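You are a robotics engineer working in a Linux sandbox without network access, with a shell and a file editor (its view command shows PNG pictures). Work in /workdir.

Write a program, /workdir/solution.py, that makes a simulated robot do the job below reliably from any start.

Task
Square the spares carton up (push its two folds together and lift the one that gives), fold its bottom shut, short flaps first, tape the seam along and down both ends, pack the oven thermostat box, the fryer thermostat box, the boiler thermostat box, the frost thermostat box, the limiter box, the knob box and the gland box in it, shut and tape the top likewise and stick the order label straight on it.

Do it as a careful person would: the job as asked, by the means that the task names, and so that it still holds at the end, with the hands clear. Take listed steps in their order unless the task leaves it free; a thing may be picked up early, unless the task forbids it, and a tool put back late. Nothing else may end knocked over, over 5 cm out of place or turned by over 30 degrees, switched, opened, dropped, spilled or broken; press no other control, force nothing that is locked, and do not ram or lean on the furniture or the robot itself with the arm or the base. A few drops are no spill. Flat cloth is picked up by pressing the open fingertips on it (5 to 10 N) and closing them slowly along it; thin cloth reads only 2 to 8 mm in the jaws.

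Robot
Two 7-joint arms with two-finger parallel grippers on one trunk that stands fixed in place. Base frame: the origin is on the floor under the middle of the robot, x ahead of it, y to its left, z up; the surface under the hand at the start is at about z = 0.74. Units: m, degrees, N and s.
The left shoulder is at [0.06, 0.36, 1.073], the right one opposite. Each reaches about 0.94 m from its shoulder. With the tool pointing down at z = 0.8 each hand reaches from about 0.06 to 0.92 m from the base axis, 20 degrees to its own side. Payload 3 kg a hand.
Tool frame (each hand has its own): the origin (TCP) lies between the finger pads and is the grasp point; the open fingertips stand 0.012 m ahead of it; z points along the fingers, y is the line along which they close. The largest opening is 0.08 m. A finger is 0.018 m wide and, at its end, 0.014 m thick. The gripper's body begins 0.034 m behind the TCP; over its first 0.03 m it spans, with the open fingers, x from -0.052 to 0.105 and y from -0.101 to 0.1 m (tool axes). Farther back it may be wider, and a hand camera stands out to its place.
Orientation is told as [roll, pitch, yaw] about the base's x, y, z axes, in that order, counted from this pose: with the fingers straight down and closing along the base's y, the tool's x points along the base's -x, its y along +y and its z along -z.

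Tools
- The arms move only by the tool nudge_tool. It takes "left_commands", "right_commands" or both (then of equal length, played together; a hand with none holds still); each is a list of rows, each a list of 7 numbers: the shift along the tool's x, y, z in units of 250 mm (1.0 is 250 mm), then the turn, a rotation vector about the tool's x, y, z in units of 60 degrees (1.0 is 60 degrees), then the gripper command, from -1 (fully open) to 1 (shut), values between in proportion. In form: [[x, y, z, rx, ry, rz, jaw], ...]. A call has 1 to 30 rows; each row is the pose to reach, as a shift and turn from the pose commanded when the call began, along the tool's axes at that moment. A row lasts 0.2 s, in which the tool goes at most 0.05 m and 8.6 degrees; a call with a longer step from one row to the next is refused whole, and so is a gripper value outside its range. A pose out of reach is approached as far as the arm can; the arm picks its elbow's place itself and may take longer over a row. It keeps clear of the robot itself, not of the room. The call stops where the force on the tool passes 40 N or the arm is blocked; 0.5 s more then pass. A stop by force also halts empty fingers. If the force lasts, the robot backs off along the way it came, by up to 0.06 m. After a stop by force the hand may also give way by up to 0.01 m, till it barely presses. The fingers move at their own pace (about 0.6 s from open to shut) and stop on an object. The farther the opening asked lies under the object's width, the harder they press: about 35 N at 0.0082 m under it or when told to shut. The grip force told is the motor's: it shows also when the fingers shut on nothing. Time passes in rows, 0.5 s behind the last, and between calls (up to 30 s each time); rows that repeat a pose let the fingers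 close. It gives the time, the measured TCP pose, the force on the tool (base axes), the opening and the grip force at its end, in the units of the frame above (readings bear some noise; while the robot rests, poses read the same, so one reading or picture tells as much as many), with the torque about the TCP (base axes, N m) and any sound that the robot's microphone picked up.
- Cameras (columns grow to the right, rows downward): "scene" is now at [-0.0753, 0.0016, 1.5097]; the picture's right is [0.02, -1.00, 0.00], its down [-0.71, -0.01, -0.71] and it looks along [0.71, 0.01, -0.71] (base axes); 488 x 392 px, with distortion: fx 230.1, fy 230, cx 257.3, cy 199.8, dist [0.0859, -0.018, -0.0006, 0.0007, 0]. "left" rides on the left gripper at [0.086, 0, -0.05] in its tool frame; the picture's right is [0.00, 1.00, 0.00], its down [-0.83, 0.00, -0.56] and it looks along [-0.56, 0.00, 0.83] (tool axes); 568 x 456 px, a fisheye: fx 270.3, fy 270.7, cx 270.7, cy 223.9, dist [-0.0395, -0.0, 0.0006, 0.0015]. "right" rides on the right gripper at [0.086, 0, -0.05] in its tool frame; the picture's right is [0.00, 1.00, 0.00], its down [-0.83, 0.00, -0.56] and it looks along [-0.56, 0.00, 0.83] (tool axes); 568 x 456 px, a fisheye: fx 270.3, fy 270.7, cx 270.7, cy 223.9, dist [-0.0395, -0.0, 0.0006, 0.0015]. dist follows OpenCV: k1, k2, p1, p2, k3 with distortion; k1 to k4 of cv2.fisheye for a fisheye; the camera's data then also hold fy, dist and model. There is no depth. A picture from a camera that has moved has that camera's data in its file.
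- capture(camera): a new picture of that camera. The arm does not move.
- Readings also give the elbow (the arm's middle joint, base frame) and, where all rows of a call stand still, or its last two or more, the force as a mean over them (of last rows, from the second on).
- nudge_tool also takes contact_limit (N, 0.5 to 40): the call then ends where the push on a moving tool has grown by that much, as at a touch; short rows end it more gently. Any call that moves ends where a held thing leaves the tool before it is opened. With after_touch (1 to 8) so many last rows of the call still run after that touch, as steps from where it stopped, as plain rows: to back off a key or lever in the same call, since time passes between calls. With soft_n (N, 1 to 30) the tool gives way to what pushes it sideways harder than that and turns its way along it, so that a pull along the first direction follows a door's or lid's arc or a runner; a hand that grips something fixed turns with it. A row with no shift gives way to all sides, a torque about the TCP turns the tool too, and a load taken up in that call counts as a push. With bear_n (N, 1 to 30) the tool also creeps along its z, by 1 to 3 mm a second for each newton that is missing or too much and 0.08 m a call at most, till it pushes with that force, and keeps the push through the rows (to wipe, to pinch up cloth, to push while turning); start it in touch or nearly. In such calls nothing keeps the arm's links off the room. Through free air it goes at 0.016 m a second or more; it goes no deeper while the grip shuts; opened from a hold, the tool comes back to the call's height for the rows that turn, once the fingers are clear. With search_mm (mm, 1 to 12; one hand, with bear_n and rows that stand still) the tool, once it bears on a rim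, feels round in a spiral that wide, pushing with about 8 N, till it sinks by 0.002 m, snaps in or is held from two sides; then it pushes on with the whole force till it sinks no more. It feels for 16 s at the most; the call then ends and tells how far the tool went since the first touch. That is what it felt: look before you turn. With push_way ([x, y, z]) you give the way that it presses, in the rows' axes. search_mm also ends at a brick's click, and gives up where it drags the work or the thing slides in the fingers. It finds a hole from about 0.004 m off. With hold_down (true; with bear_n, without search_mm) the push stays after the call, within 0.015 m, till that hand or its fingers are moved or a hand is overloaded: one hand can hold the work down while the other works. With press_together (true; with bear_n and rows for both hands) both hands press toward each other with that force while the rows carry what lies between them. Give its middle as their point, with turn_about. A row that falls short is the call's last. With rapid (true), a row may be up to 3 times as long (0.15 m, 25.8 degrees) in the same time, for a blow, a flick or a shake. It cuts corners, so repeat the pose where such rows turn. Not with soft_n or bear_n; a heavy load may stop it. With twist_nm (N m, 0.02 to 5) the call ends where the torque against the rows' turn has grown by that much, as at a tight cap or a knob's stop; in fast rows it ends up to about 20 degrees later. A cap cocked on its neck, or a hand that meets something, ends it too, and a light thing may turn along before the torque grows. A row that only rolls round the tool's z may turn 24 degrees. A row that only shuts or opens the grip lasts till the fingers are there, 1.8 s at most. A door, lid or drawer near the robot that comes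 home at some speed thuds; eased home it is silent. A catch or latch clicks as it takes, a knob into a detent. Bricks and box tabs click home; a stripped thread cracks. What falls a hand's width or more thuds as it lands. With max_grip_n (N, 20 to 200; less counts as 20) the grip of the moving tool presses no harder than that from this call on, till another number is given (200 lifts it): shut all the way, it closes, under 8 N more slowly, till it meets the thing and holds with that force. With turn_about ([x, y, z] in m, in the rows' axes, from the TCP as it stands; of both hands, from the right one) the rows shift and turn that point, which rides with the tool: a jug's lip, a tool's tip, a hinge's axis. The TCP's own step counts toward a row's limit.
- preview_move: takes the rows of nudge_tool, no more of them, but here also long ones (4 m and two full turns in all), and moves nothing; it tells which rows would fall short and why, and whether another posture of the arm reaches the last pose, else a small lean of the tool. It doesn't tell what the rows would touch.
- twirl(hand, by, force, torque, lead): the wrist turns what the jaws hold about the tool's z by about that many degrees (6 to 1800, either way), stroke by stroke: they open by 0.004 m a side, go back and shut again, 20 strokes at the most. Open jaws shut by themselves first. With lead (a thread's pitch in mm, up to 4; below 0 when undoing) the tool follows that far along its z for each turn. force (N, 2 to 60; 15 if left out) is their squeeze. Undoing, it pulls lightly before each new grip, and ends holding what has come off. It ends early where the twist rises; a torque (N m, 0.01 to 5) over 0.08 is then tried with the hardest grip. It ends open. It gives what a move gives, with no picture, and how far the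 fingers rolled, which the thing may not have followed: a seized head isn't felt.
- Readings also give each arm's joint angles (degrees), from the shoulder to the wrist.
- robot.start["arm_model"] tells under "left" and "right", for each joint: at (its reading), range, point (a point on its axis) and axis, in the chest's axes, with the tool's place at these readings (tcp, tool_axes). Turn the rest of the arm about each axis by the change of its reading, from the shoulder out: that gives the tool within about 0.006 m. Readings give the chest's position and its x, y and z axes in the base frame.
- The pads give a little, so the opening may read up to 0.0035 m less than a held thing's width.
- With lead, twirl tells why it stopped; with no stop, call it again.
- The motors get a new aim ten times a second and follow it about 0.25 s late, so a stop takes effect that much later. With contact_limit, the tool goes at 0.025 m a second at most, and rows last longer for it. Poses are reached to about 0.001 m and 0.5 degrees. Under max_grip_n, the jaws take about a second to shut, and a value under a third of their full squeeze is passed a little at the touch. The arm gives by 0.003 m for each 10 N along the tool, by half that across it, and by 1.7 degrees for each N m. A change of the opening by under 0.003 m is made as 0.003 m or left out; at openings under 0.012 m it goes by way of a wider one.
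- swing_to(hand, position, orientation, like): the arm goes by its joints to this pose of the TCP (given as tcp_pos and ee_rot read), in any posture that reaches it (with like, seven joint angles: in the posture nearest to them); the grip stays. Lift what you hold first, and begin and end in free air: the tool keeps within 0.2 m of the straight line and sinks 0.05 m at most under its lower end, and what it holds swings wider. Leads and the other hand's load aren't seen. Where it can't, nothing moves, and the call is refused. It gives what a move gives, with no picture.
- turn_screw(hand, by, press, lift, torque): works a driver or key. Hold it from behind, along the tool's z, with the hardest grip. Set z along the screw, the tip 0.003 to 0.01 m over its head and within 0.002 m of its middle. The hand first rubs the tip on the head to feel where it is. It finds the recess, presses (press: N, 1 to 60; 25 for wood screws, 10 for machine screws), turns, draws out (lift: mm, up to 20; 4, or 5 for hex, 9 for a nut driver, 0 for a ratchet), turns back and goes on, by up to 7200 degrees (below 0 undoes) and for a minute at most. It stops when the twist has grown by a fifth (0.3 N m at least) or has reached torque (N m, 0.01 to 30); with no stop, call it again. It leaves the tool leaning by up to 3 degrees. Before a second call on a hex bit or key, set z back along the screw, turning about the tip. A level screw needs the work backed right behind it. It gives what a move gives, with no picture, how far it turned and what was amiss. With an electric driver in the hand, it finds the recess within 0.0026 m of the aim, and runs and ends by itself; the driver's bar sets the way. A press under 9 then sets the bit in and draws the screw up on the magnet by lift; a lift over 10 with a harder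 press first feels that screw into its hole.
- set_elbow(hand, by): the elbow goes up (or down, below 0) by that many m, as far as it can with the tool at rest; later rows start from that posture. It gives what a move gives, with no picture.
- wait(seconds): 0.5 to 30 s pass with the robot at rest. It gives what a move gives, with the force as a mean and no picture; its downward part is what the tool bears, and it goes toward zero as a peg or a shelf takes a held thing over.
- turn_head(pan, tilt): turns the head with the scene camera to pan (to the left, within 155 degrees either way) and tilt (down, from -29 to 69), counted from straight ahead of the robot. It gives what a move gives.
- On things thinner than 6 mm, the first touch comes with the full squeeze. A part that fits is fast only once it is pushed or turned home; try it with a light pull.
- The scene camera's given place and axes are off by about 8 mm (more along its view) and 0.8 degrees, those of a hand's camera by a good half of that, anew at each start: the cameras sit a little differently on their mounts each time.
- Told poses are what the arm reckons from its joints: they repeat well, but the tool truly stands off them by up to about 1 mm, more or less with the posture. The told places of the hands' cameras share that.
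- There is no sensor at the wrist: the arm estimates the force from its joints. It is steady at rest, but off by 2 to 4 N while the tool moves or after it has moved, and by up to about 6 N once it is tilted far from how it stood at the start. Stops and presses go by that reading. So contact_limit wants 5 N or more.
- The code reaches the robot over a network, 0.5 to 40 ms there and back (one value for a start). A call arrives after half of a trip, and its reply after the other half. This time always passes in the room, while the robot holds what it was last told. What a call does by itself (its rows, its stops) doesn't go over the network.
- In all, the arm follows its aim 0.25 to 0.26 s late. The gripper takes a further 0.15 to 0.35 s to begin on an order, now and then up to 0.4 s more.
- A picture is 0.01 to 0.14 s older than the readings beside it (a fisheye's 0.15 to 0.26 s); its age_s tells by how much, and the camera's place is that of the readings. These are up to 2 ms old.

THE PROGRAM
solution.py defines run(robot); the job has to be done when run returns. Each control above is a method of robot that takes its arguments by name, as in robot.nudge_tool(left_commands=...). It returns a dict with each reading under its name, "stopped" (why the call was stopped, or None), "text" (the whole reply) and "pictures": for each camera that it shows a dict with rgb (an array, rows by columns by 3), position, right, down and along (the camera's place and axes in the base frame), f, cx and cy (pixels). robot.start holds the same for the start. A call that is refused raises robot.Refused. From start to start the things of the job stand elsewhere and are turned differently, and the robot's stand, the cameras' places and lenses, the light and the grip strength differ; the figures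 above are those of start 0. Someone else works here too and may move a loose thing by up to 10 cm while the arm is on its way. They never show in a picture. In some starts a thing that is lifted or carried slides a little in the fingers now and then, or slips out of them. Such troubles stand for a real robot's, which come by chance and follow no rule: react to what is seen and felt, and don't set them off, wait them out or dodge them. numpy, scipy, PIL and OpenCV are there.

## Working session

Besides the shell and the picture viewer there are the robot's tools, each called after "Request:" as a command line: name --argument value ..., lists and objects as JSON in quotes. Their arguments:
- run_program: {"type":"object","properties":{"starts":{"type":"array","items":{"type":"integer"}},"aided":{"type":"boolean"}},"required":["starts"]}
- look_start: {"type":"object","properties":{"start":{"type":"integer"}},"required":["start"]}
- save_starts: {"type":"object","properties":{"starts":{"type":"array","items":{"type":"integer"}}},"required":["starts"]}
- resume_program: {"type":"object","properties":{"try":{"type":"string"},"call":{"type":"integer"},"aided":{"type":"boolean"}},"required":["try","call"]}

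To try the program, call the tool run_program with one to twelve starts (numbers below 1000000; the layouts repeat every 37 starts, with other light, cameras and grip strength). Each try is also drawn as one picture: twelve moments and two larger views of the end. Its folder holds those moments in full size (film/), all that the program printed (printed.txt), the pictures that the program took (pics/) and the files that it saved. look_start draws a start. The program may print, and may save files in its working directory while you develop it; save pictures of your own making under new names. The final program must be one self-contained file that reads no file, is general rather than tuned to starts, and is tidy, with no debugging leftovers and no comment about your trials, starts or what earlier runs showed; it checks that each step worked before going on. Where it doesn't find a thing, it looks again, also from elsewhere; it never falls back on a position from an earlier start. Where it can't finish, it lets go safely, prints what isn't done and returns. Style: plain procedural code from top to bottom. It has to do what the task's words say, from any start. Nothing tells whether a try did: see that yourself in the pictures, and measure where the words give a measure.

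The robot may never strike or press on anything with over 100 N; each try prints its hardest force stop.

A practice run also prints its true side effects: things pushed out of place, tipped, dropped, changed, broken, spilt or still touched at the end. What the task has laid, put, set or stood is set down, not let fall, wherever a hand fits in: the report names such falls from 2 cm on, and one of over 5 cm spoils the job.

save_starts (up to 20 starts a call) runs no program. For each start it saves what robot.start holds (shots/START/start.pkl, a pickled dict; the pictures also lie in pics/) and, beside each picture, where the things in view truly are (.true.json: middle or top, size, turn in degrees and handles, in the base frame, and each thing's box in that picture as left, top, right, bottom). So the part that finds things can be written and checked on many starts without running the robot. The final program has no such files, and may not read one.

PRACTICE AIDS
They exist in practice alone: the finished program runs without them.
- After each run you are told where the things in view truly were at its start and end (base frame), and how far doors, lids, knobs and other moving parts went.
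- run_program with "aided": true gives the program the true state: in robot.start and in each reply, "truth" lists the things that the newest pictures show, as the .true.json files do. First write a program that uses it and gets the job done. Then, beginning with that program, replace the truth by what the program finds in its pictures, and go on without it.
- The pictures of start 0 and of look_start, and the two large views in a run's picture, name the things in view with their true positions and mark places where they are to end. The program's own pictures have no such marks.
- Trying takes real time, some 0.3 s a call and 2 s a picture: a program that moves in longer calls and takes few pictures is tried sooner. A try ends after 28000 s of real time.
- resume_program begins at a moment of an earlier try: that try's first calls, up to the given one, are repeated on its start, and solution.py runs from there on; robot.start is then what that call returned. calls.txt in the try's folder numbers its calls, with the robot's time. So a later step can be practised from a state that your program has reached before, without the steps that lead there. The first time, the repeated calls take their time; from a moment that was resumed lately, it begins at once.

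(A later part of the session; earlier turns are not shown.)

Request:
run_program --starts '[412,413,414,415,416,417,418,419,420,421,422,423]'

```text
start 412: the program ran to its end; ended at 1354 s after 693 calls; force stops 0; side effects: none; picture: runs/135_start412/film.png
truly, at the start (base frame, m): spares carton middle [0.635, 0.07, 0.742], turned -90.0 degrees; oven thermostat box middle [0.53, 0.245, 0.76], turned -113.0 degrees; spares carton inside top [0.59, 0.07, 0.828], turned -90.0 degrees; fryer thermostat box middle [0.645, 0.265, 0.76], turned -93.0 degrees; boiler thermostat box middle [0.841, 0.105, 0.76], turned 126.0 degrees; frost thermostat box middle [0.593, 0.42, 0.76], turned 90.0 degrees; limiter box middle [0.909, 0.337, 0.758], turned 97.0 degrees; knob box middle [0.897, 0.27, 0.761], turned -177.0 degrees; gland box middle [0.822, 0.192, 0.755], turned 82.0 degrees; order label middle [0.675, -0.485, 0.815], turned -90.0 degrees; spares carton back bottom flap middle [0.541, -0.1, 0.752], turned to 0.0 degrees (shut 90.0, open 0.0); spares carton back wall middle [0.635, -0.1, 0.752], turned to 178.0 degrees (shut 90.0, open 0.0); spares carton left bottom flap middle [0.545, 0.105, 0.749], turned to 0.0 degrees (shut 90.0, open 0.0); spares carton left wall middle [0.635, 0.105, 0.749], turned to 2.0 degrees (shut 90.0, open 0.0); spares carton front bottom flap middle [0.541, 0.07, 0.742], turned to 0.0 degrees (shut 90.0, open 0.0); spares carton back top flap middle [0.729, -0.1, 0.752], turned to 0.0 degrees (shut 90.0, open 0.0)
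truly, at the end (base frame, m): spares carton middle [0.629, 0.071, 0.792], turned 3.0 degrees; order label middle [0.637, -0.057, 0.845], turned -86.0 degrees; label feeder middle [0.701, -0.485, 0.777], turned -90.0 degrees
truly, parts that move: spares carton back bottom flap turns from 90 (shut) to 0 (open) degrees: 0 at the start, 0 to 90.3 on the way, 90 at the end; spares carton back wall turns from 90 (shut) to 0 (open) degrees: 178 at the start, 45 to 178 on the way, 90.2 at the end; spares carton left bottom flap turns from 90 (shut) to 0 (open) degrees: 0 at the start, 0 to 99.3 on the way, 89.9 at the end; spares carton left wall turns from 90 (shut) to 0 (open) degrees: 2 at the start, 2 to 135 on the way, 89.8 at the end; spares carton front bottom flap turns from 90 (shut) to 0 (open) degrees: 0 at the start, 0 to 90.3 on the way, 90.1 at the end; spares carton back top flap turns from 90 (shut) to 0 (open) degrees: 0 at the start, -24.6 to 90.3 on the way, 90.2 at the end; spares carton left top flap turns from 90 (shut) to 0 (open) degrees: 0 at the start, 0 to 99.5 on the way, 89.9 at the end; spares carton front top flap turns from 90 (shut) to 0 (open) degrees: 0 at the start, -24.5 to 90.3 on the way, 90.2 at the end
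The knob box: stopped in row 4 (left hand): the held thing left the tool; the commanded pose is now the measured one
The limiter box: stopped in row 28 (left hand): the held thing left the tool; the commanded pose is now the measured one
take_gun: stopped in row 10 (right hand): the held thing left the tool; the commanded pose is now the measured one
tape_seam: a pose is out of reach
The label lies 1.3 degrees off the seam.
The carton is packed, taped and labelled.

start 413: the program ran to its end; ended at 1089 s after 542 calls; force stops 0; side effects: none; picture: runs/135_start413/film.png
truly, at the start (base frame, m): spares carton middle [0.683, -0.003, 0.742], turned -92.0 degrees; oven thermostat box middle [0.537, 0.28, 0.76], turned -145.0 degrees; spares carton inside top [0.638, -0.001, 0.828], turned -92.0 degrees; fryer thermostat box middle [0.883, 0.213, 0.76], turned 69.0 degrees; boiler thermostat box middle [0.739, 0.399, 0.76], turned 72.0 degrees; frost thermostat box middle [0.656, 0.215, 0.76], turned 89.0 degrees; limiter box middle [0.558, 0.438, 0.758], turned 122.0 degrees; knob box middle [0.767, 0.223, 0.761], turned -102.0 degrees; gland box middle [0.868, 0.377, 0.755], turned 125.0 degrees; order label middle [0.564, -0.545, 0.815], turned -73.0 degrees; spares carton back bottom flap middle [0.582, -0.169, 0.752], turned to 0.0 degrees (shut 90.0, open 0.0); spares carton back wall middle [0.676, -0.173, 0.752], turned to 178.0 degrees (shut 90.0, open 0.0); spares carton back top flap middle [0.77, -0.177, 0.752], turned to 0.0 degrees (shut 90.0, open 0.0); spares carton front bottom flap middle [0.589, 0.0, 0.742], turned to 0.0 degrees (shut 90.0, open 0.0); spares carton left bottom flap middle [0.594, 0.035, 0.749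], turned to 0.0 degrees (shut 90.0, open 0.0); spares carton left wall middle [0.684, 0.032, 0.749], turned to 2.0 degrees (shut 90.0, open 0.0)
truly, at the end (base frame, m): spares carton middle [0.636, 0.078, 0.792], turned 0.0 degrees; order label middle [0.635, -0.052, 0.845], turned -88.0 degrees; label feeder middle [0.589, -0.537, 0.777], turned -73.0 degrees
truly, parts that move: spares carton back bottom flap turns from 90 (shut) to 0 (open) degrees: 0 at the start, 0 to 90.3 on the way, 90 at the end; spares carton back wall turns from 90 (shut) to 0 (open) degrees: 178 at the start, 45 to 178 on the way, 90.1 at the end; spares carton back top flap turns from 90 (shut) to 0 (open) degrees: 0 at the start, -24.7 to 90.3 on the way, 90.2 at the end; spares carton front bottom flap turns from 90 (shut) to 0 (open) degrees: 0 at the start, 0 to 90.3 on the way, 90.1 at the end; spares carton left bottom flap turns from 90 (shut) to 0 (open) degrees: 0 at the start, 0 to 99.6 on the way, 89.9 at the end; spares carton left wall turns from 90 (shut) to 0 (open) degrees: 2 at the start, 2 to 135 on the way, 89.9 at the end; spares carton left top flap turns from 90 (shut) to 0 (open) degrees: 0 at the start, 0 to 99.6 on the way, 89.9 at the end; spares carton front top flap turns from 90 (shut) to 0 (open) degrees: 0 at the start, -25.1 to 90.3 on the way, 90.2 at the end
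The frost thermostat box: stopped in row 4 (left hand): the force on the tool changed by as much as was asked; the commanded pose now lies on the row's line, as far along as the tool got
The label lies 2.0 degrees off the seam.
The carton is packed, taped and labelled.

start 414: the program ran to its end; ended at 1024 s after 512 calls; force stops 0; side effects: none; picture: runs/135_start414/film.png
truly, at the start (base frame, m): spares carton middle [0.648, 0.015, 0.742], turned -90.0 degrees; oven thermostat box middle [0.563, 0.313, 0.76], turned -123.0 degrees; spares carton inside top [0.603, 0.015, 0.828], turned -90.0 degrees; fryer thermostat box middle [0.726, 0.273, 0.76], turned -109.0 degrees; boiler thermostat box middle [0.815, 0.405, 0.76], turned 167.0 degrees; frost thermostat box middle [0.703, 0.408, 0.76], turned -89.0 degrees; limiter box middle [0.868, 0.119, 0.758], turned 18.0 degrees; knob box middle [0.854, 0.034, 0.761], turned -57.0 degrees; gland box middle [0.849, 0.233, 0.755], turned 37.0 degrees; order label middle [0.732, -0.523, 0.815], turned -83.0 degrees; spares carton back wall middle [0.647, -0.155, 0.752], turned to 178.0 degrees (shut 90.0, open 0.0); spares carton back bottom flap middle [0.554, -0.155, 0.752], turned to 0.0 degrees (shut 90.0, open 0.0); spares carton back top flap middle [0.741, -0.155, 0.752], turned to 0.0 degrees (shut 90.0, open 0.0); red tape gun middle [0.669, -0.361, 0.769], turned 0.0 degrees; spares carton front bottom flap middle [0.554, 0.015, 0.742], turned to 0.0 degrees (shut 90.0, open 0.0); spares carton left wall middle [0.648, 0.05, 0.749], turned to 2.0 degrees (shut 90.0, open 0.0)
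truly, at the end (base frame, m): spares carton middle [0.636, 0.078, 0.792], turned 0.0 degrees; order label middle [0.637, -0.052, 0.845], turned -89.0 degrees; red tape gun middle [0.669, -0.361, 0.769], turned 0.0 degrees
truly, parts that move: spares carton back wall turns from 90 (shut) to 0 (open) degrees: 178 at the start, 45 to 178 on the way, 90.1 at the end; spares carton back bottom flap turns from 90 (shut) to 0 (open) degrees: 0 at the start, 0 to 90.3 on the way, 90 at the end; spares carton back top flap turns from 90 (shut) to 0 (open) degrees: 0 at the start, -24.9 to 90.3 on the way, 90.2 at the end; spares carton front bottom flap turns from 90 (shut) to 0 (open) degrees: 0 at the start, 0 to 90.3 on the way, 90 at the end; spares carton left wall turns from 90 (shut) to 0 (open) degrees: 2 at the start, 2 to 135 on the way, 89.9 at the end; spares carton left bottom flap turns from 90 (shut) to 0 (open) degrees: 0 at the start, 0 to 99.3 on the way, 89.9 at the end; spares carton left top flap turns from 90 (shut) to 0 (open) degrees: 0 at the start, 0 to 99.6 on the way, 89.9 at the end; spares carton front top flap turns from 90 (shut) to 0 (open) degrees: 0 at the start, -24.5 to 90.3 on the way, 90.2 at the end
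The label lies 0.7 degrees off the seam.
The carton is packed, taped and labelled.

start 415: the program ran to its end; ended at 1002 s after 499 calls; force stops 0; side effects: none; picture: runs/135_start415/film.png
truly, at the start (base frame, m): spares carton middle [0.6, 0.108, 0.742], turned -87.0 degrees; oven thermostat box middle [0.732, 0.443, 0.76], turned -49.0 degrees; spares carton inside top [0.556, 0.106, 0.828], turned -87.0 degrees; fryer thermostat box middle [0.721, 0.31, 0.76], turned -111.0 degrees; boiler thermostat box middle [0.836, 0.411, 0.76], turned 101.0 degrees; frost thermostat box middle [0.588, 0.507, 0.76], turned -3.0 degrees; limiter box middle [0.582, 0.403, 0.758], turned 30.0 degrees; knob box middle [0.81, 0.171, 0.761], turned 77.0 degrees; gland box middle [0.829, 0.262, 0.755], turned -164.0 degrees; order label middle [0.693, -0.457, 0.815], turned -105.0 degrees; spares carton back wall middle [0.608, -0.062, 0.752], turned to 178.0 degrees (shut 90.0, open 0.0); spares carton back bottom flap middle [0.514, -0.066, 0.752], turned to 0.0 degrees (shut 90.0, open 0.0); spares carton back top flap middle [0.701, -0.058, 0.752], turned to 0.0 degrees (shut 90.0, open 0.0); red tape gun middle [0.655, -0.262, 0.769], turned -11.0 degrees; spares carton front bottom flap middle [0.506, 0.103, 0.742], turned to 0.0 degrees (shut 90.0, open 0.0); spares carton left wall middle [0.599, 0.143, 0.749], turned to 2.0 degrees (shut 90.0, open 0.0)
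truly, at the end (base frame, m): spares carton middle [0.634, 0.126, 0.792], turned 0.0 degrees; order label middle [0.634, -0.002, 0.845], turned -88.0 degrees; label feeder middle [0.718, -0.463, 0.777], turned -105.0 degrees
truly, parts that move: spares carton back wall turns from 90 (shut) to 0 (open) degrees: 178 at the start, 45 to 178 on the way, 90.1 at the end; spares carton back bottom flap turns from 90 (shut) to 0 (open) degrees: 0 at the start, 0 to 90.3 on the way, 90 at the end; spares carton back top flap turns from 90 (shut) to 0 (open) degrees: 0 at the start, -24 to 90.3 on the way, 90.2 at the end; spares carton front bottom flap turns from 90 (shut) to 0 (open) degrees: 0 at the start, 0 to 90.3 on the way, 90.1 at the end; spares carton left wall turns from 90 (shut) to 0 (open) degrees: 2 at the start, 2 to 135 on the way, 89.9 at the end; spares carton left bottom flap turns from 90 (shut) to 0 (open) degrees: 0 at the start, 0 to 99.1 on the way, 89.9 at the end; spares carton left top flap turns from 90 (shut) to 0 (open) degrees: 0 at the start, 0 to 99.5 on the way, 89.9 at the end; spares carton front top flap turns from 90 (shut) to 0 (open) degrees: 0 at the start, -25.5 to 90.3 on the way, 90.2 at the end
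The label lies 1.3 degrees off the seam.
The carton is packed, taped and labelled.

start 416: the program ran to its end; ended at 1213 s after 620 calls; force stops 1, the hardest at 40 N; side effects: none; picture: runs/135_start416/film.png
truly, at the start (base frame, m): oven thermostat box middle [0.585, 0.365, 0.76], turned -88.0 degrees; spares carton inside top [0.64, 0.17, 0.828], turned -90.0 degrees; fryer thermostat box middle [0.874, 0.353, 0.76], turned 77.0 degrees; boiler thermostat box middle [0.817, 0.541, 0.76], turned -103.0 degrees; frost thermostat box middle [0.67, 0.356, 0.76], turned 0.0 degrees; limiter box middle [0.746, 0.362, 0.758], turned -169.0 degrees; knob box middle [0.66, 0.555, 0.761], turned -121.0 degrees; gland box middle [0.878, 0.272, 0.755], turned 179.0 degrees; order label middle [0.725, -0.385, 0.815], turned -90.0 degrees; spares carton back wall middle [0.685, 0.0, 0.752], turned to 178.0 degrees (shut 90.0, open 0.0); spares carton back bottom flap middle [0.591, 0.0, 0.752], turned to 0.0 degrees (shut 90.0, open 0.0); spares carton back top flap middle [0.779, 0.0, 0.752], turned to 0.0 degrees (shut 90.0, open 0.0); spares carton front bottom flap middle [0.591, 0.17, 0.742], turned to 0.0 degrees (shut 90.0, open 0.0); spares carton left wall middle [0.685, 0.205, 0.749], turned to 2.0 degrees (shut 90.0, open 0.0); spares carton left bottom flap middle [0.595, 0.205, 0.749], turned to 0.0 degrees (shut 90.0, open 0.0); spares carton front top flap middle [0.779, 0.17, 0.742], turned to 0.0 degrees (shut 90.0, open 0.0)
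truly, at the end (base frame, m): spares carton middle [0.635, 0.159, 0.792], turned 0.0 degrees; order label middle [0.644, 0.019, 0.845], turned -81.0 degrees
truly, parts that move: spares carton back wall turns from 90 (shut) to 0 (open) degrees: 178 at the start, 90.1 to 178 on the way, 90.1 at the end; spares carton back bottom flap turns from 90 (shut) to 0 (open) degrees: 0 at the start, 0 to 90.1 on the way, 90 at the end; spares carton back top flap turns from 90 (shut) to 0 (open) degrees: 0 at the start, -8.7 to 90.3 on the way, 90.2 at the end; spares carton front bottom flap turns from 90 (shut) to 0 (open) degrees: 0 at the start, 0 to 90.1 on the way, 90 at the end; spares carton left wall turns from 90 (shut) to 0 (open) degrees: 2 at the start, 2 to 89.9 on the way, 89.9 at the end; spares carton left bottom flap turns from 90 (shut) to 0 (open) degrees: 0 at the start, 0 to 89.7 on the way, 89.7 at the end; spares carton front top flap turns from 90 (shut) to 0 (open) degrees: 0 at the start, -8.5 to 90.3 on the way, 90.2 at the end; spares carton left top flap turns from 90 (shut) to 0 (open) degrees: 0 at the start, 0 to 100.2 on the way, 89.9 at the end
The gland box: stopped in row 16 (left hand): the held thing left the tool; the commanded pose is now the measured one
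tape_seam: stopped in row 5 (right hand): the held thing left the tool; the commanded pose is now the measured one
put_gun_back: stopped in row 23 (right hand): the held thing left the tool; the commanded pose is now the measured one
The fryer thermostat box: stopped in row 11 (left hand): the held thing left the tool; the commanded pose is now the measured one
The fryer thermostat box: stopped in row 4 (left hand): the held thing left the tool; the commanded pose is now the measured one
The knob box: stopped in row 6 (left hand): the held thing left the tool; the commanded pose is now the measured one
put_label_on: stopped in row 2 (left hand): the force on the tool passed its limit at 40 N (the readings are from after the stop); the commanded pose is now the measured one
The label lies 8.3 degrees off the seam.
The carton is packed, taped and labelled.

start 417: the program ran to its end; ended at 1037 s after 520 calls; force stops 1, the hardest at 40 N; side effects: none; picture: runs/135_start417/film.png
truly, at the start (base frame, m): spares carton middle [0.577, 0.075, 0.742], turned -93.0 degrees; oven thermostat box middle [0.515, 0.277, 0.76], turned 94.0 degrees; spares carton inside top [0.532, 0.078, 0.828], turned -93.0 degrees; fryer thermostat box middle [0.81, 0.037, 0.76], turned -81.0 degrees; boiler thermostat box middle [0.743, 0.274, 0.76], turned -7.0 degrees; frost thermostat box middle [0.616, 0.265, 0.76], turned 22.0 degrees; limiter box middle [0.638, 0.407, 0.758], turned 86.0 degrees; knob box middle [0.775, 0.486, 0.761], turned -175.0 degrees; gland box middle [0.826, 0.166, 0.755], turned 132.0 degrees; order label middle [0.553, -0.536, 0.815], turned -57.0 degrees; spares carton back bottom flap middle [0.474, -0.089, 0.752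], turned to 0.0 degrees (shut 90.0, open 0.0); spares carton back wall middle [0.568, -0.094, 0.752], turned to 178.0 degrees (shut 90.0, open 0.0); spares carton front bottom flap middle [0.483, 0.08, 0.742], turned to 0.0 degrees (shut 90.0, open 0.0); spares carton left bottom flap middle [0.489, 0.115, 0.749], turned to 0.0 degrees (shut 90.0, open 0.0); spares carton left wall middle [0.579, 0.11, 0.749], turned to 2.0 degrees (shut 90.0, open 0.0); spares carton back top flap middle [0.661, -0.1, 0.752], turned to 0.0 degrees (shut 90.0, open 0.0)
truly, at the end (base frame, m): spares carton middle [0.634, 0.078, 0.792], turned 0.0 degrees; order label middle [0.635, -0.052, 0.845], turned -89.0 degrees; label feeder middle [0.575, -0.522, 0.777], turned -57.0 degrees
truly, parts that move: spares carton back bottom flap turns from 90 (shut) to 0 (open) degrees: 0 at the start, 0 to 90.3 on the way, 90 at the end; spares carton back wall turns from 90 (shut) to 0 (open) degrees: 178 at the start, 45 to 178 on the way, 90.1 at the end; spares carton front bottom flap turns from 90 (shut) to 0 (open) degrees: 0 at the start, 0 to 90.3 on the way, 90 at the end; spares carton left bottom flap turns from 90 (shut) to 0 (open) degrees: 0 at the start, 0 to 99.4 on the way, 89.9 at the end; spares carton left wall turns from 90 (shut) to 0 (open) degrees: 2 at the start, 2 to 135 on the way, 89.9 at the end; spares carton back top flap turns from 90 (shut) to 0 (open) degrees: 0 at the start, -25.1 to 90.3 on the way, 90.1 at the end; spares carton left top flap turns from 90 (shut) to 0 (open) degrees: 0 at the start, 0 to 99.6 on the way, 89.9 at the end; spares carton front top flap turns from 90 (shut) to 0 (open) degrees: 0 at the start, -25.3 to 90.3 on the way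, 90.2 at the end
fold_flaps: stopped in row 20 (left hand): the force on the tool passed its limit at 40 N (the readings are from after the stop); the commanded pose is now the measured one
The label lies 0.5 degrees off the seam.
The carton is packed, taped and labelled.

start 418: the program ran to its end; ended at 1066 s after 536 calls; force stops 0; side effects: none; picture: runs/135_start418/film.png
truly, at the start (base frame, m): spares carton middle [0.635, 0.02, 0.742], turned -90.0 degrees; oven thermostat box middle [0.813, 0.22, 0.76], turned 66.0 degrees; spares carton inside top [0.59, 0.02, 0.828], turned -90.0 degrees; fryer thermostat box middle [0.678, 0.191, 0.76], turned -104.0 degrees; boiler thermostat box middle [0.723, 0.321, 0.76], turned 100.0 degrees; frost thermostat box middle [0.725, 0.404, 0.76], turned -83.0 degrees; limiter box middle [0.904, 0.247, 0.758], turned -15.0 degrees; knob box middle [0.565, 0.397, 0.761], turned -170.0 degrees; gland box middle [0.831, 0.076, 0.755], turned -51.0 degrees; order label middle [0.675, -0.535, 0.815], turned -90.0 degrees; spares carton back wall middle [0.635, -0.15, 0.752], turned to 178.0 degrees (shut 90.0, open 0.0); spares carton back top flap middle [0.729, -0.15, 0.752], turned to 0.0 degrees (shut 90.0, open 0.0); red tape gun middle [0.654, -0.375, 0.769], turned 0.0 degrees; spares carton back bottom flap middle [0.541, -0.15, 0.752], turned to 0.0 degrees (shut 90.0, open 0.0); spares carton front top flap middle [0.729, 0.02, 0.742], turned to 0.0 degrees (shut 90.0, open 0.0); spares carton front bottom flap middle [0.541, 0.02, 0.742], turned to 0.0 degrees (shut 90.0, open 0.0)
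truly, at the end (base frame, m): spares carton middle [0.635, 0.077, 0.792], turned 0.0 degrees; order label middle [0.636, -0.051, 0.845], turned -88.0 degrees; label feeder middle [0.701, -0.535, 0.777], turned -90.0 degrees; red tape gun middle [0.652, -0.365, 0.769], turned 1.0 degrees
truly, parts that move: spares carton back wall turns from 90 (shut) to 0 (open) degrees: 178 at the start, 45 to 178 on the way, 90.1 at the end; spares carton back top flap turns from 90 (shut) to 0 (open) degrees: 0 at the start, -24.3 to 90.3 on the way, 90.1 at the end; spares carton back bottom flap turns from 90 (shut) to 0 (open) degrees: 0 at the start, 0 to 90.3 on the way, 90 at the end; spares carton front top flap turns from 90 (shut) to 0 (open) degrees: 0 at the start, -25.4 to 90.3 on the way, 90.2 at the end; spares carton front bottom flap turns from 90 (shut) to 0 (open) degrees: 0 at the start, 0 to 90.3 on the way, 90 at the end; spares carton left bottom flap turns from 90 (shut) to 0 (open) degrees: 0 at the start, 0 to 98.9 on the way, 89.8 at the end; spares carton left wall turns from 90 (shut) to 0 (open) degrees: 2 at the start, 2 to 135 on the way, 89.9 at the end; spares carton left top flap turns from 90 (shut) to 0 (open) degrees: 0 at the start, 0 to 99.2 on the way, 89.9 at the end
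The fryer thermostat box: the fryer thermostat box is not in the jaws
The label lies 1.6 degrees off the seam.
The carton is packed, taped and labelled.

start 419: the program ran to its end; ended at 731 s after 365 calls; force stops 0; side effects: none; picture: runs/135_start419/film.png
truly, at the start (base frame, m): spares carton middle [0.621, 0.054, 0.742], turned -69.0 degrees; oven thermostat box middle [0.634, 0.293, 0.76], turned 34.0 degrees; spares carton inside top [0.58, 0.038, 0.828], turned -69.0 degrees; fryer thermostat box middle [0.892, 0.162, 0.76], turned 52.0 degrees; boiler thermostat box middle [0.891, -0.073, 0.76], turned -14.0 degrees; frost thermostat box middle [0.615, 0.446, 0.76], turned -20.0 degrees; limiter box middle [0.751, 0.456, 0.758], turned 78.0 degrees; knob box middle [0.762, 0.235, 0.761], turned -66.0 degrees; gland box middle [0.93, 0.363, 0.755], turned -66.0 degrees; order label middle [0.684, -0.495, 0.815], turned -119.0 degrees; spares carton back bottom flap middle [0.595, -0.139, 0.752], turned to 0.0 degrees (shut 90.0, open 0.0); spares carton back wall middle [0.682, -0.105, 0.752], turned to 178.0 degrees (shut 90.0, open 0.0); spares carton back top flap middle [0.77, -0.072, 0.752], turned to 0.0 degrees (shut 90.0, open 0.0); spares carton front bottom flap middle [0.534, 0.02, 0.742], turned to 0.0 degrees (shut 90.0, open 0.0); red tape gun middle [0.783, -0.333, 0.769], turned -6.0 degrees; spares carton left bottom flap middle [0.525, 0.054, 0.749], turned to 0.0 degrees (shut 90.0, open 0.0)
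truly, at the end (base frame, m): spares carton middle [0.718, -0.011, 0.792], turned -89.0 degrees; oven thermostat box middle [0.675, 0.054, 0.767], turned 93.0 degrees; fryer thermostat box middle [0.588, 0.048, 0.767], turned 91.0 degrees; boiler thermostat box middle [0.891, -0.073, 0.76], turned -14.0 degrees; frost thermostat box middle [0.615, 0.446, 0.76], turned -20.0 degrees; limiter box middle [0.751, 0.456, 0.758], turned 78.0 degrees; knob box middle [0.762, 0.235, 0.761], turned -66.0 degrees; gland box middle [0.664, 0.532, 0.755], turned 60.0 degrees; order label middle [0.684, -0.495, 0.815], turned -119.0 degrees; spares carton right top flap middle [0.634, -0.135, 0.882], turned to -0.0 degrees (shut 90.0, open 0.0); spares carton left top flap middle [0.629, 0.109, 0.882], turned to 0.0 degrees (shut 90.0, open 0.0); label feeder middle [0.707, -0.508, 0.777], turned -119.0 degrees; red tape gun middle [0.782, -0.332, 0.769], turned -6.0 degrees; spares carton right wall middle [0.634, -0.135, 0.792], turned to 89.9 degrees (shut 90.0, open 0.0); spares carton front top flap middle [0.725, -0.011, 0.886], turned to -8.4 degrees (shut 90.0, open 0.0); spares carton back top flap middle [0.539, -0.015, 0.886], turned to -8.3 degrees (shut 90.0, open 0.0)
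truly, parts that move: spares carton back bottom flap turns from 90 (shut) to 0 (open) degrees: 0 at the start, 0 to 90.3 on the way, 90.2 at the end; spares carton back wall turns from 90 (shut) to 0 (open) degrees: 178 at the start, 45 to 178 on the way, 90.1 at the end; spares carton back top flap turns from 90 (shut) to 0 (open) degrees: 0 at the start, -24.6 to 0.4 on the way, -8.3 at the end; spares carton front bottom flap turns from 90 (shut) to 0 (open) degrees: 0 at the start, 0 to 90.3 on the way, 90.1 at the end; spares carton left bottom flap turns from 90 (shut) to 0 (open) degrees: 0 at the start, 0 to 99.1 on the way, 89.9 at the end; spares carton left wall turns from 90 (shut) to 0 (open) degrees: 2 at the start, 2 to 135 on the way, 89.9 at the end; spares carton left top flap turns from 90 (shut) to 0 (open) degrees: 0 at the start, 0 to 0 on the way, 0 at the end; spares carton front top flap turns from 90 (shut) to 0 (open) degrees: 0 at the start, -24.6 to 1.1 on the way, -8.4 at the end
look_over: the views of the flat carton do not agree
pack_boxes: the boiler thermostat box cannot be reached
pack_boxes: the boiler thermostat box cannot be reached
pack_boxes: the boiler thermostat box cannot be reached
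Not done: pack the boxes; fold the top shut; tape the top; stick the label on.

start 420: the program ran to its end; ended at 535 s after 354 calls; force stops 0; side effects: none; picture: runs/135_start420/film.png
truly, at the start (base frame, m): spares carton middle [0.62, 0.01, 0.742], turned -55.0 degrees; oven thermostat box middle [0.526, 0.451, 0.76], turned 19.0 degrees; spares carton inside top [0.584, -0.015, 0.828], turned -55.0 degrees; fryer thermostat box middle [0.893, 0.214, 0.76], turned 37.0 degrees; boiler thermostat box middle [0.518, 0.224, 0.76], turned 70.0 degrees; frost thermostat box middle [0.622, 0.343, 0.76], turned 137.0 degrees; limiter box middle [0.723, 0.247, 0.758], turned -6.0 degrees; knob box middle [0.728, 0.369, 0.761], turned 6.0 degrees; gland box middle [0.759, 0.48, 0.755], turned 145.0 degrees; order label middle [0.786, -0.531, 0.815], turned -97.0 degrees; spares carton back bottom flap middle [0.64, -0.183, 0.752], turned to 0.0 degrees (shut 90.0, open 0.0); spares carton back wall middle [0.717, -0.129, 0.752], turned to 178.0 degrees (shut 90.0, open 0.0); spares carton front bottom flap middle [0.543, -0.043, 0.742], turned to 0.0 degrees (shut 90.0, open 0.0); spares carton back top flap middle [0.794, -0.076, 0.752], turned to 0.0 degrees (shut 90.0, open 0.0); spares carton left bottom flap middle [0.527, -0.012, 0.749], turned to 0.0 degrees (shut 90.0, open 0.0); red tape gun middle [0.67, -0.384, 0.769], turned 2.0 degrees
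truly, at the end (base frame, m): spares carton middle [0.6, 0.046, 0.876], turned 0.0 degrees; oven thermostat box middle [0.526, 0.451, 0.76], turned 19.0 degrees; spares carton inside top [0.6, 0.133, 0.921], turned 0.0 degrees; fryer thermostat box middle [0.635, 0.479, 0.76], turned 0.0 degrees; boiler thermostat box middle [0.52, 0.247, 0.76], turned 90.0 degrees; frost thermostat box middle [0.622, 0.343, 0.76], turned 137.0 degrees; limiter box middle [0.723, 0.25, 0.758], turned -6.0 degrees; knob box middle [0.728, 0.369, 0.761], turned 6.0 degrees; gland box middle [0.759, 0.48, 0.755], turned 145.0 degrees; order label middle [0.786, -0.531, 0.815], turned -97.0 degrees; spares carton front bottom flap middle [0.6, 0.074, 0.96], turned to 40.7 degrees (shut 90.0, open 0.0); spares carton right bottom flap middle [0.679, 0.133, 0.926], turned to 86.5 degrees (shut 90.0, open 0.0); spares carton right wall middle [0.722, 0.133, 0.876], turned to 89.9 degrees (shut 90.0, open 0.0); spares carton back bottom flap middle [0.601, 0.192, 0.96], turned to 40.8 degrees (shut 90.0, open 0.0); spares carton left bottom flap middle [0.522, 0.133, 0.926], turned to 86.5 degrees (shut 90.0, open 0.0); spares carton back wall middle [0.601, 0.22, 0.876], turned to 90.1 degrees (shut 90.0, open 0.0)
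truly, parts that move: spares carton back bottom flap turns from 90 (shut) to 0 (open) degrees: 0 at the start, 0 to 90.3 on the way, 40.8 at the end; spares carton back wall turns from 90 (shut) to 0 (open) degrees: 178 at the start, 45 to 178 on the way, 90.1 at the end; spares carton front bottom flap turns from 90 (shut) to 0 (open) degrees: 0 at the start, 0 to 90.3 on the way, 40.7 at the end; spares carton back top flap turns from 90 (shut) to 0 (open) degrees: 0 at the start, 0 to 0.9 on the way, 0.9 at the end; spares carton left bottom flap turns from 90 (shut) to 0 (open) degrees: 0 at the start, 0 to 99.2 on the way, 86.5 at the end; spares carton left wall turns from 90 (shut) to 0 (open) degrees: 2 at the start, 2 to 135 on the way, 89.9 at the end; spares carton left top flap turns from 90 (shut) to 0 (open) degrees: 0 at the start, 0 to 0 on the way, 0 at the end; spares carton front top flap turns from 90 (shut) to 0 (open) degrees: 0 at the start, 0 to 0.9 on the way, 0.9 at the end
tape_seam: stopped in row 1 (right hand): the held thing left the tool; the commanded pose is now the measured one
put_gun_back: the tape gun has fallen where the hand cannot get at it
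put_gun_back: the tape gun has fallen where the hand cannot get at it
put_gun_back: the tape gun has fallen where the hand cannot get at it
tape_seam: the tape gun has fallen where the hand cannot get at it
put_gun_back: the tape gun has fallen where the hand cannot get at it
put_gun_back: the tape gun has fallen where the hand cannot get at it
put_gun_back: the tape gun has fallen where the hand cannot get at it
tape_seam: the tape gun has fallen where the hand cannot get at it
put_gun_back: the tape gun has fallen where the hand cannot get at it
put_gun_back: the tape gun has fallen where the hand cannot get at it
put_gun_back: the tape gun has fallen where the hand cannot get at it
Not done: tape the bottom; turn the carton over; pack the boxes; fold the top shut; tape the top; stick the label on.

start 421: the program ran to its end; ended at 1029 s after 517 calls; force stops 0; side effects: none; picture: runs/135_start421/film.png
truly, at the start (base frame, m): spares carton middle [0.685, 0.07, 0.742], turned -90.0 degrees; oven thermostat box middle [0.564, 0.254, 0.76], turned 146.0 degrees; spares carton inside top [0.64, 0.07, 0.828], turned -90.0 degrees; fryer thermostat box middle [0.869, 0.447, 0.76], turned 91.0 degrees; boiler thermostat box middle [0.886, 0.128, 0.76], turned 83.0 degrees; frost thermostat box middle [0.685, 0.262, 0.76], turned -78.0 degrees; limiter box middle [0.577, 0.44, 0.758], turned -25.0 degrees; knob box middle [0.729, 0.347, 0.761], turned 171.0 degrees; gland box middle [0.846, 0.286, 0.755], turned 10.0 degrees; order label middle [0.725, -0.485, 0.815], turned -90.0 degrees; spares carton back bottom flap middle [0.591, -0.1, 0.752], turned to 0.0 degrees (shut 90.0, open 0.0); spares carton front bottom flap middle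 [0.591, 0.07, 0.742], turned to 0.0 degrees (shut 90.0, open 0.0); spares carton left bottom flap middle [0.595, 0.105, 0.749], turned to 0.0 degrees (shut 90.0, open 0.0); spares carton back wall middle [0.685, -0.1, 0.752], turned to 178.0 degrees (shut 90.0, open 0.0); spares carton left wall middle [0.685, 0.105, 0.749], turned to 2.0 degrees (shut 90.0, open 0.0); spares carton back top flap middle [0.779, -0.1, 0.752], turned to 0.0 degrees (shut 90.0, open 0.0)
truly, at the end (base frame, m): spares carton middle [0.634, 0.077, 0.792], turned 0.0 degrees; order label middle [0.635, -0.049, 0.845], turned -90.0 degrees
truly, parts that move: spares carton back bottom flap turns from 90 (shut) to 0 (open) degrees: 0 at the start, 0 to 90.3 on the way, 90 at the end; spares carton front bottom flap turns from 90 (shut) to 0 (open) degrees: 0 at the start, 0 to 90.3 on the way, 90.1 at the end; spares carton left bottom flap turns from 90 (shut) to 0 (open) degrees: 0 at the start, 0 to 99.4 on the way, 89.9 at the end; spares carton back wall turns from 90 (shut) to 0 (open) degrees: 178 at the start, 45 to 178 on the way, 90.1 at the end; spares carton left wall turns from 90 (shut) to 0 (open) degrees: 2 at the start, 2 to 135 on the way, 89.9 at the end; spares carton back top flap turns from 90 (shut) to 0 (open) degrees: 0 at the start, -24 to 90.3 on the way, 90.2 at the end; spares carton left top flap turns from 90 (shut) to 0 (open) degrees: 0 at the start, 0 to 99.6 on the way, 89.9 at the end; spares carton front top flap turns from 90 (shut) to 0 (open) degrees: 0 at the start, -25 to 90.3 on the way, 90.2 at the end
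The label lies 0.1 degrees off the seam.
The carton is packed, taped and labelled.

start 422: the program ran to its end; ended at 1092 s after 537 calls; force stops 0; side effects: none; picture: runs/135_start422/film.png
truly, at the start (base frame, m): spares carton middle [0.596, 0.093, 0.742], turned -91.0 degrees; oven thermostat box middle [0.589, 0.273, 0.76], turned 132.0 degrees; spares carton inside top [0.551, 0.093, 0.828], turned -91.0 degrees; fryer thermostat box middle [0.806, 0.154, 0.76], turned 94.0 degrees; boiler thermostat box middle [0.893, 0.397, 0.76], turned -54.0 degrees; frost thermostat box middle [0.532, 0.437, 0.76], turned -115.0 degrees; limiter box middle [0.695, 0.413, 0.758], turned -22.0 degrees; knob box middle [0.907, 0.304, 0.761], turned 151.0 degrees; gland box middle [0.793, 0.44, 0.755], turned 161.0 degrees; order label middle [0.675, -0.435, 0.815], turned -90.0 degrees; spares carton back bottom flap middle [0.501, -0.076, 0.752], turned to 0.0 degrees (shut 90.0, open 0.0); spares carton back wall middle [0.594, -0.077, 0.752], turned to 178.0 degrees (shut 90.0, open 0.0); spares carton front bottom flap middle [0.502, 0.093, 0.742], turned to 0.0 degrees (shut 90.0, open 0.0); spares carton left bottom flap middle [0.506, 0.129, 0.749], turned to 0.0 degrees (shut 90.0, open 0.0); spares carton back top flap middle [0.688, -0.078, 0.752], turned to 0.0 degrees (shut 90.0, open 0.0); spares carton left wall middle [0.596, 0.128, 0.749], turned to 2.0 degrees (shut 90.0, open 0.0)
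truly, at the end (base frame, m): spares carton middle [0.631, 0.099, 0.792], turned 2.0 degrees; order label middle [0.637, -0.029, 0.845], turned -87.0 degrees; label feeder middle [0.701, -0.435, 0.777], turned -90.0 degrees
truly, parts that move: spares carton back bottom flap turns from 90 (shut) to 0 (open) degrees: 0 at the start, 0 to 90.3 on the way, 90 at the end; spares carton back wall turns from 90 (shut) to 0 (open) degrees: 178 at the start, 45 to 178 on the way, 90.1 at the end; spares carton front bottom flap turns from 90 (shut) to 0 (open) degrees: 0 at the start, 0 to 90.3 on the way, 90 at the end; spares carton left bottom flap turns from 90 (shut) to 0 (open) degrees: 0 at the start, 0 to 99.4 on the way, 89.9 at the end; spares carton back top flap turns from 90 (shut) to 0 (open) degrees: 0 at the start, -24.9 to 90.3 on the way, 90.2 at the end; spares carton left wall turns from 90 (shut) to 0 (open) degrees: 2 at the start, 2 to 135 on the way, 89.9 at the end; spares carton left top flap turns from 90 (shut) to 0 (open) degrees: 0 at the start, 0 to 99.6 on the way, 89.9 at the end; spares carton front top flap turns from 90 (shut) to 0 (open) degrees: 0 at the start, -24.8 to 90.3 on the way, 90.2 at the end
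The label lies 1.1 degrees off the seam.
The carton is packed, taped and labelled.

start 423: the program ran to its end; ended at 1025 s after 514 calls; force stops 0; side effects: none; picture: runs/135_start423/film.png
truly, at the start (base frame, m): oven thermostat box middle [0.497, 0.242, 0.76], turned -125.0 degrees; spares carton inside top [0.611, 0.115, 0.828], turned -107.0 degrees; fryer thermostat box middle [0.85, -0.021, 0.76], turned -145.0 degrees; boiler thermostat box middle [0.717, 0.344, 0.76], turned 61.0 degrees; frost thermostat box middle [0.603, 0.315, 0.76], turned -83.0 degrees; limiter box middle [0.526, 0.4, 0.758], turned -35.0 degrees; knob box middle [0.842, 0.37, 0.761], turned -64.0 degrees; gland box middle [0.685, 0.45, 0.755], turned -72.0 degrees; order label middle [0.695, -0.521, 0.815], turned -101.0 degrees; spares carton back bottom flap middle [0.513, -0.033, 0.752], turned to 0.0 degrees (shut 90.0, open 0.0); spares carton back wall middle [0.603, -0.061, 0.752], turned to 178.0 degrees (shut 90.0, open 0.0); spares carton back top flap middle [0.692, -0.089, 0.752], turned to 0.0 degrees (shut 90.0, open 0.0); spares carton front bottom flap middle [0.565, 0.129, 0.742], turned to 0.0 degrees (shut 90.0, open 0.0); spares carton left bottom flap middle [0.579, 0.162, 0.749], turned to 0.0 degrees (shut 90.0, open 0.0); spares carton left wall middle [0.665, 0.135, 0.749], turned to 2.0 degrees (shut 90.0, open 0.0); spares carton front top flap middle [0.744, 0.073, 0.742], turned to 0.0 degrees (shut 90.0, open 0.0)
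truly, at the end (base frame, m): spares carton middle [0.634, 0.089, 0.792], turned 0.0 degrees; order label middle [0.634, -0.036, 0.845], turned -89.0 degrees; label feeder middle [0.721, -0.527, 0.777], turned -102.0 degrees
truly, parts that move: spares carton back bottom flap turns from 90 (shut) to 0 (open) degrees: 0 at the start, 0 to 90.3 on the way, 90 at the end; spares carton back wall turns from 90 (shut) to 0 (open) degrees: 178 at the start, 45 to 178 on the way, 90.1 at the end; spares carton back top flap turns from 90 (shut) to 0 (open) degrees: 0 at the start, -24.9 to 90.3 on the way, 90.2 at the end; spares carton front bottom flap turns from 90 (shut) to 0 (open) degrees: 0 at the start, 0 to 90.3 on the way, 90 at the end; spares carton left bottom flap turns from 90 (shut) to 0 (open) degrees: 0 at the start, 0 to 99.1 on the way, 89.9 at the end; spares carton left wall turns from 90 (shut) to 0 (open) degrees: 2 at the start, 2 to 135 on the way, 89.9 at the end; spares carton front top flap turns from 90 (shut) to 0 (open) degrees: 0 at the start, -24.4 to 90.3 on the way, 90.2 at the end; spares carton left top flap turns from 90 (shut) to 0 (open) degrees: 0 at the start, 0 to 99.5 on the way, 89.9 at the end
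The gland box: stopped in row 4 (left hand): the force on the tool changed by as much as was asked; the commanded pose now lies on the row's line, as far along as the tool got
The label lies 1.1 degrees off the seam.
The carton is packed, taped and labelled.
```

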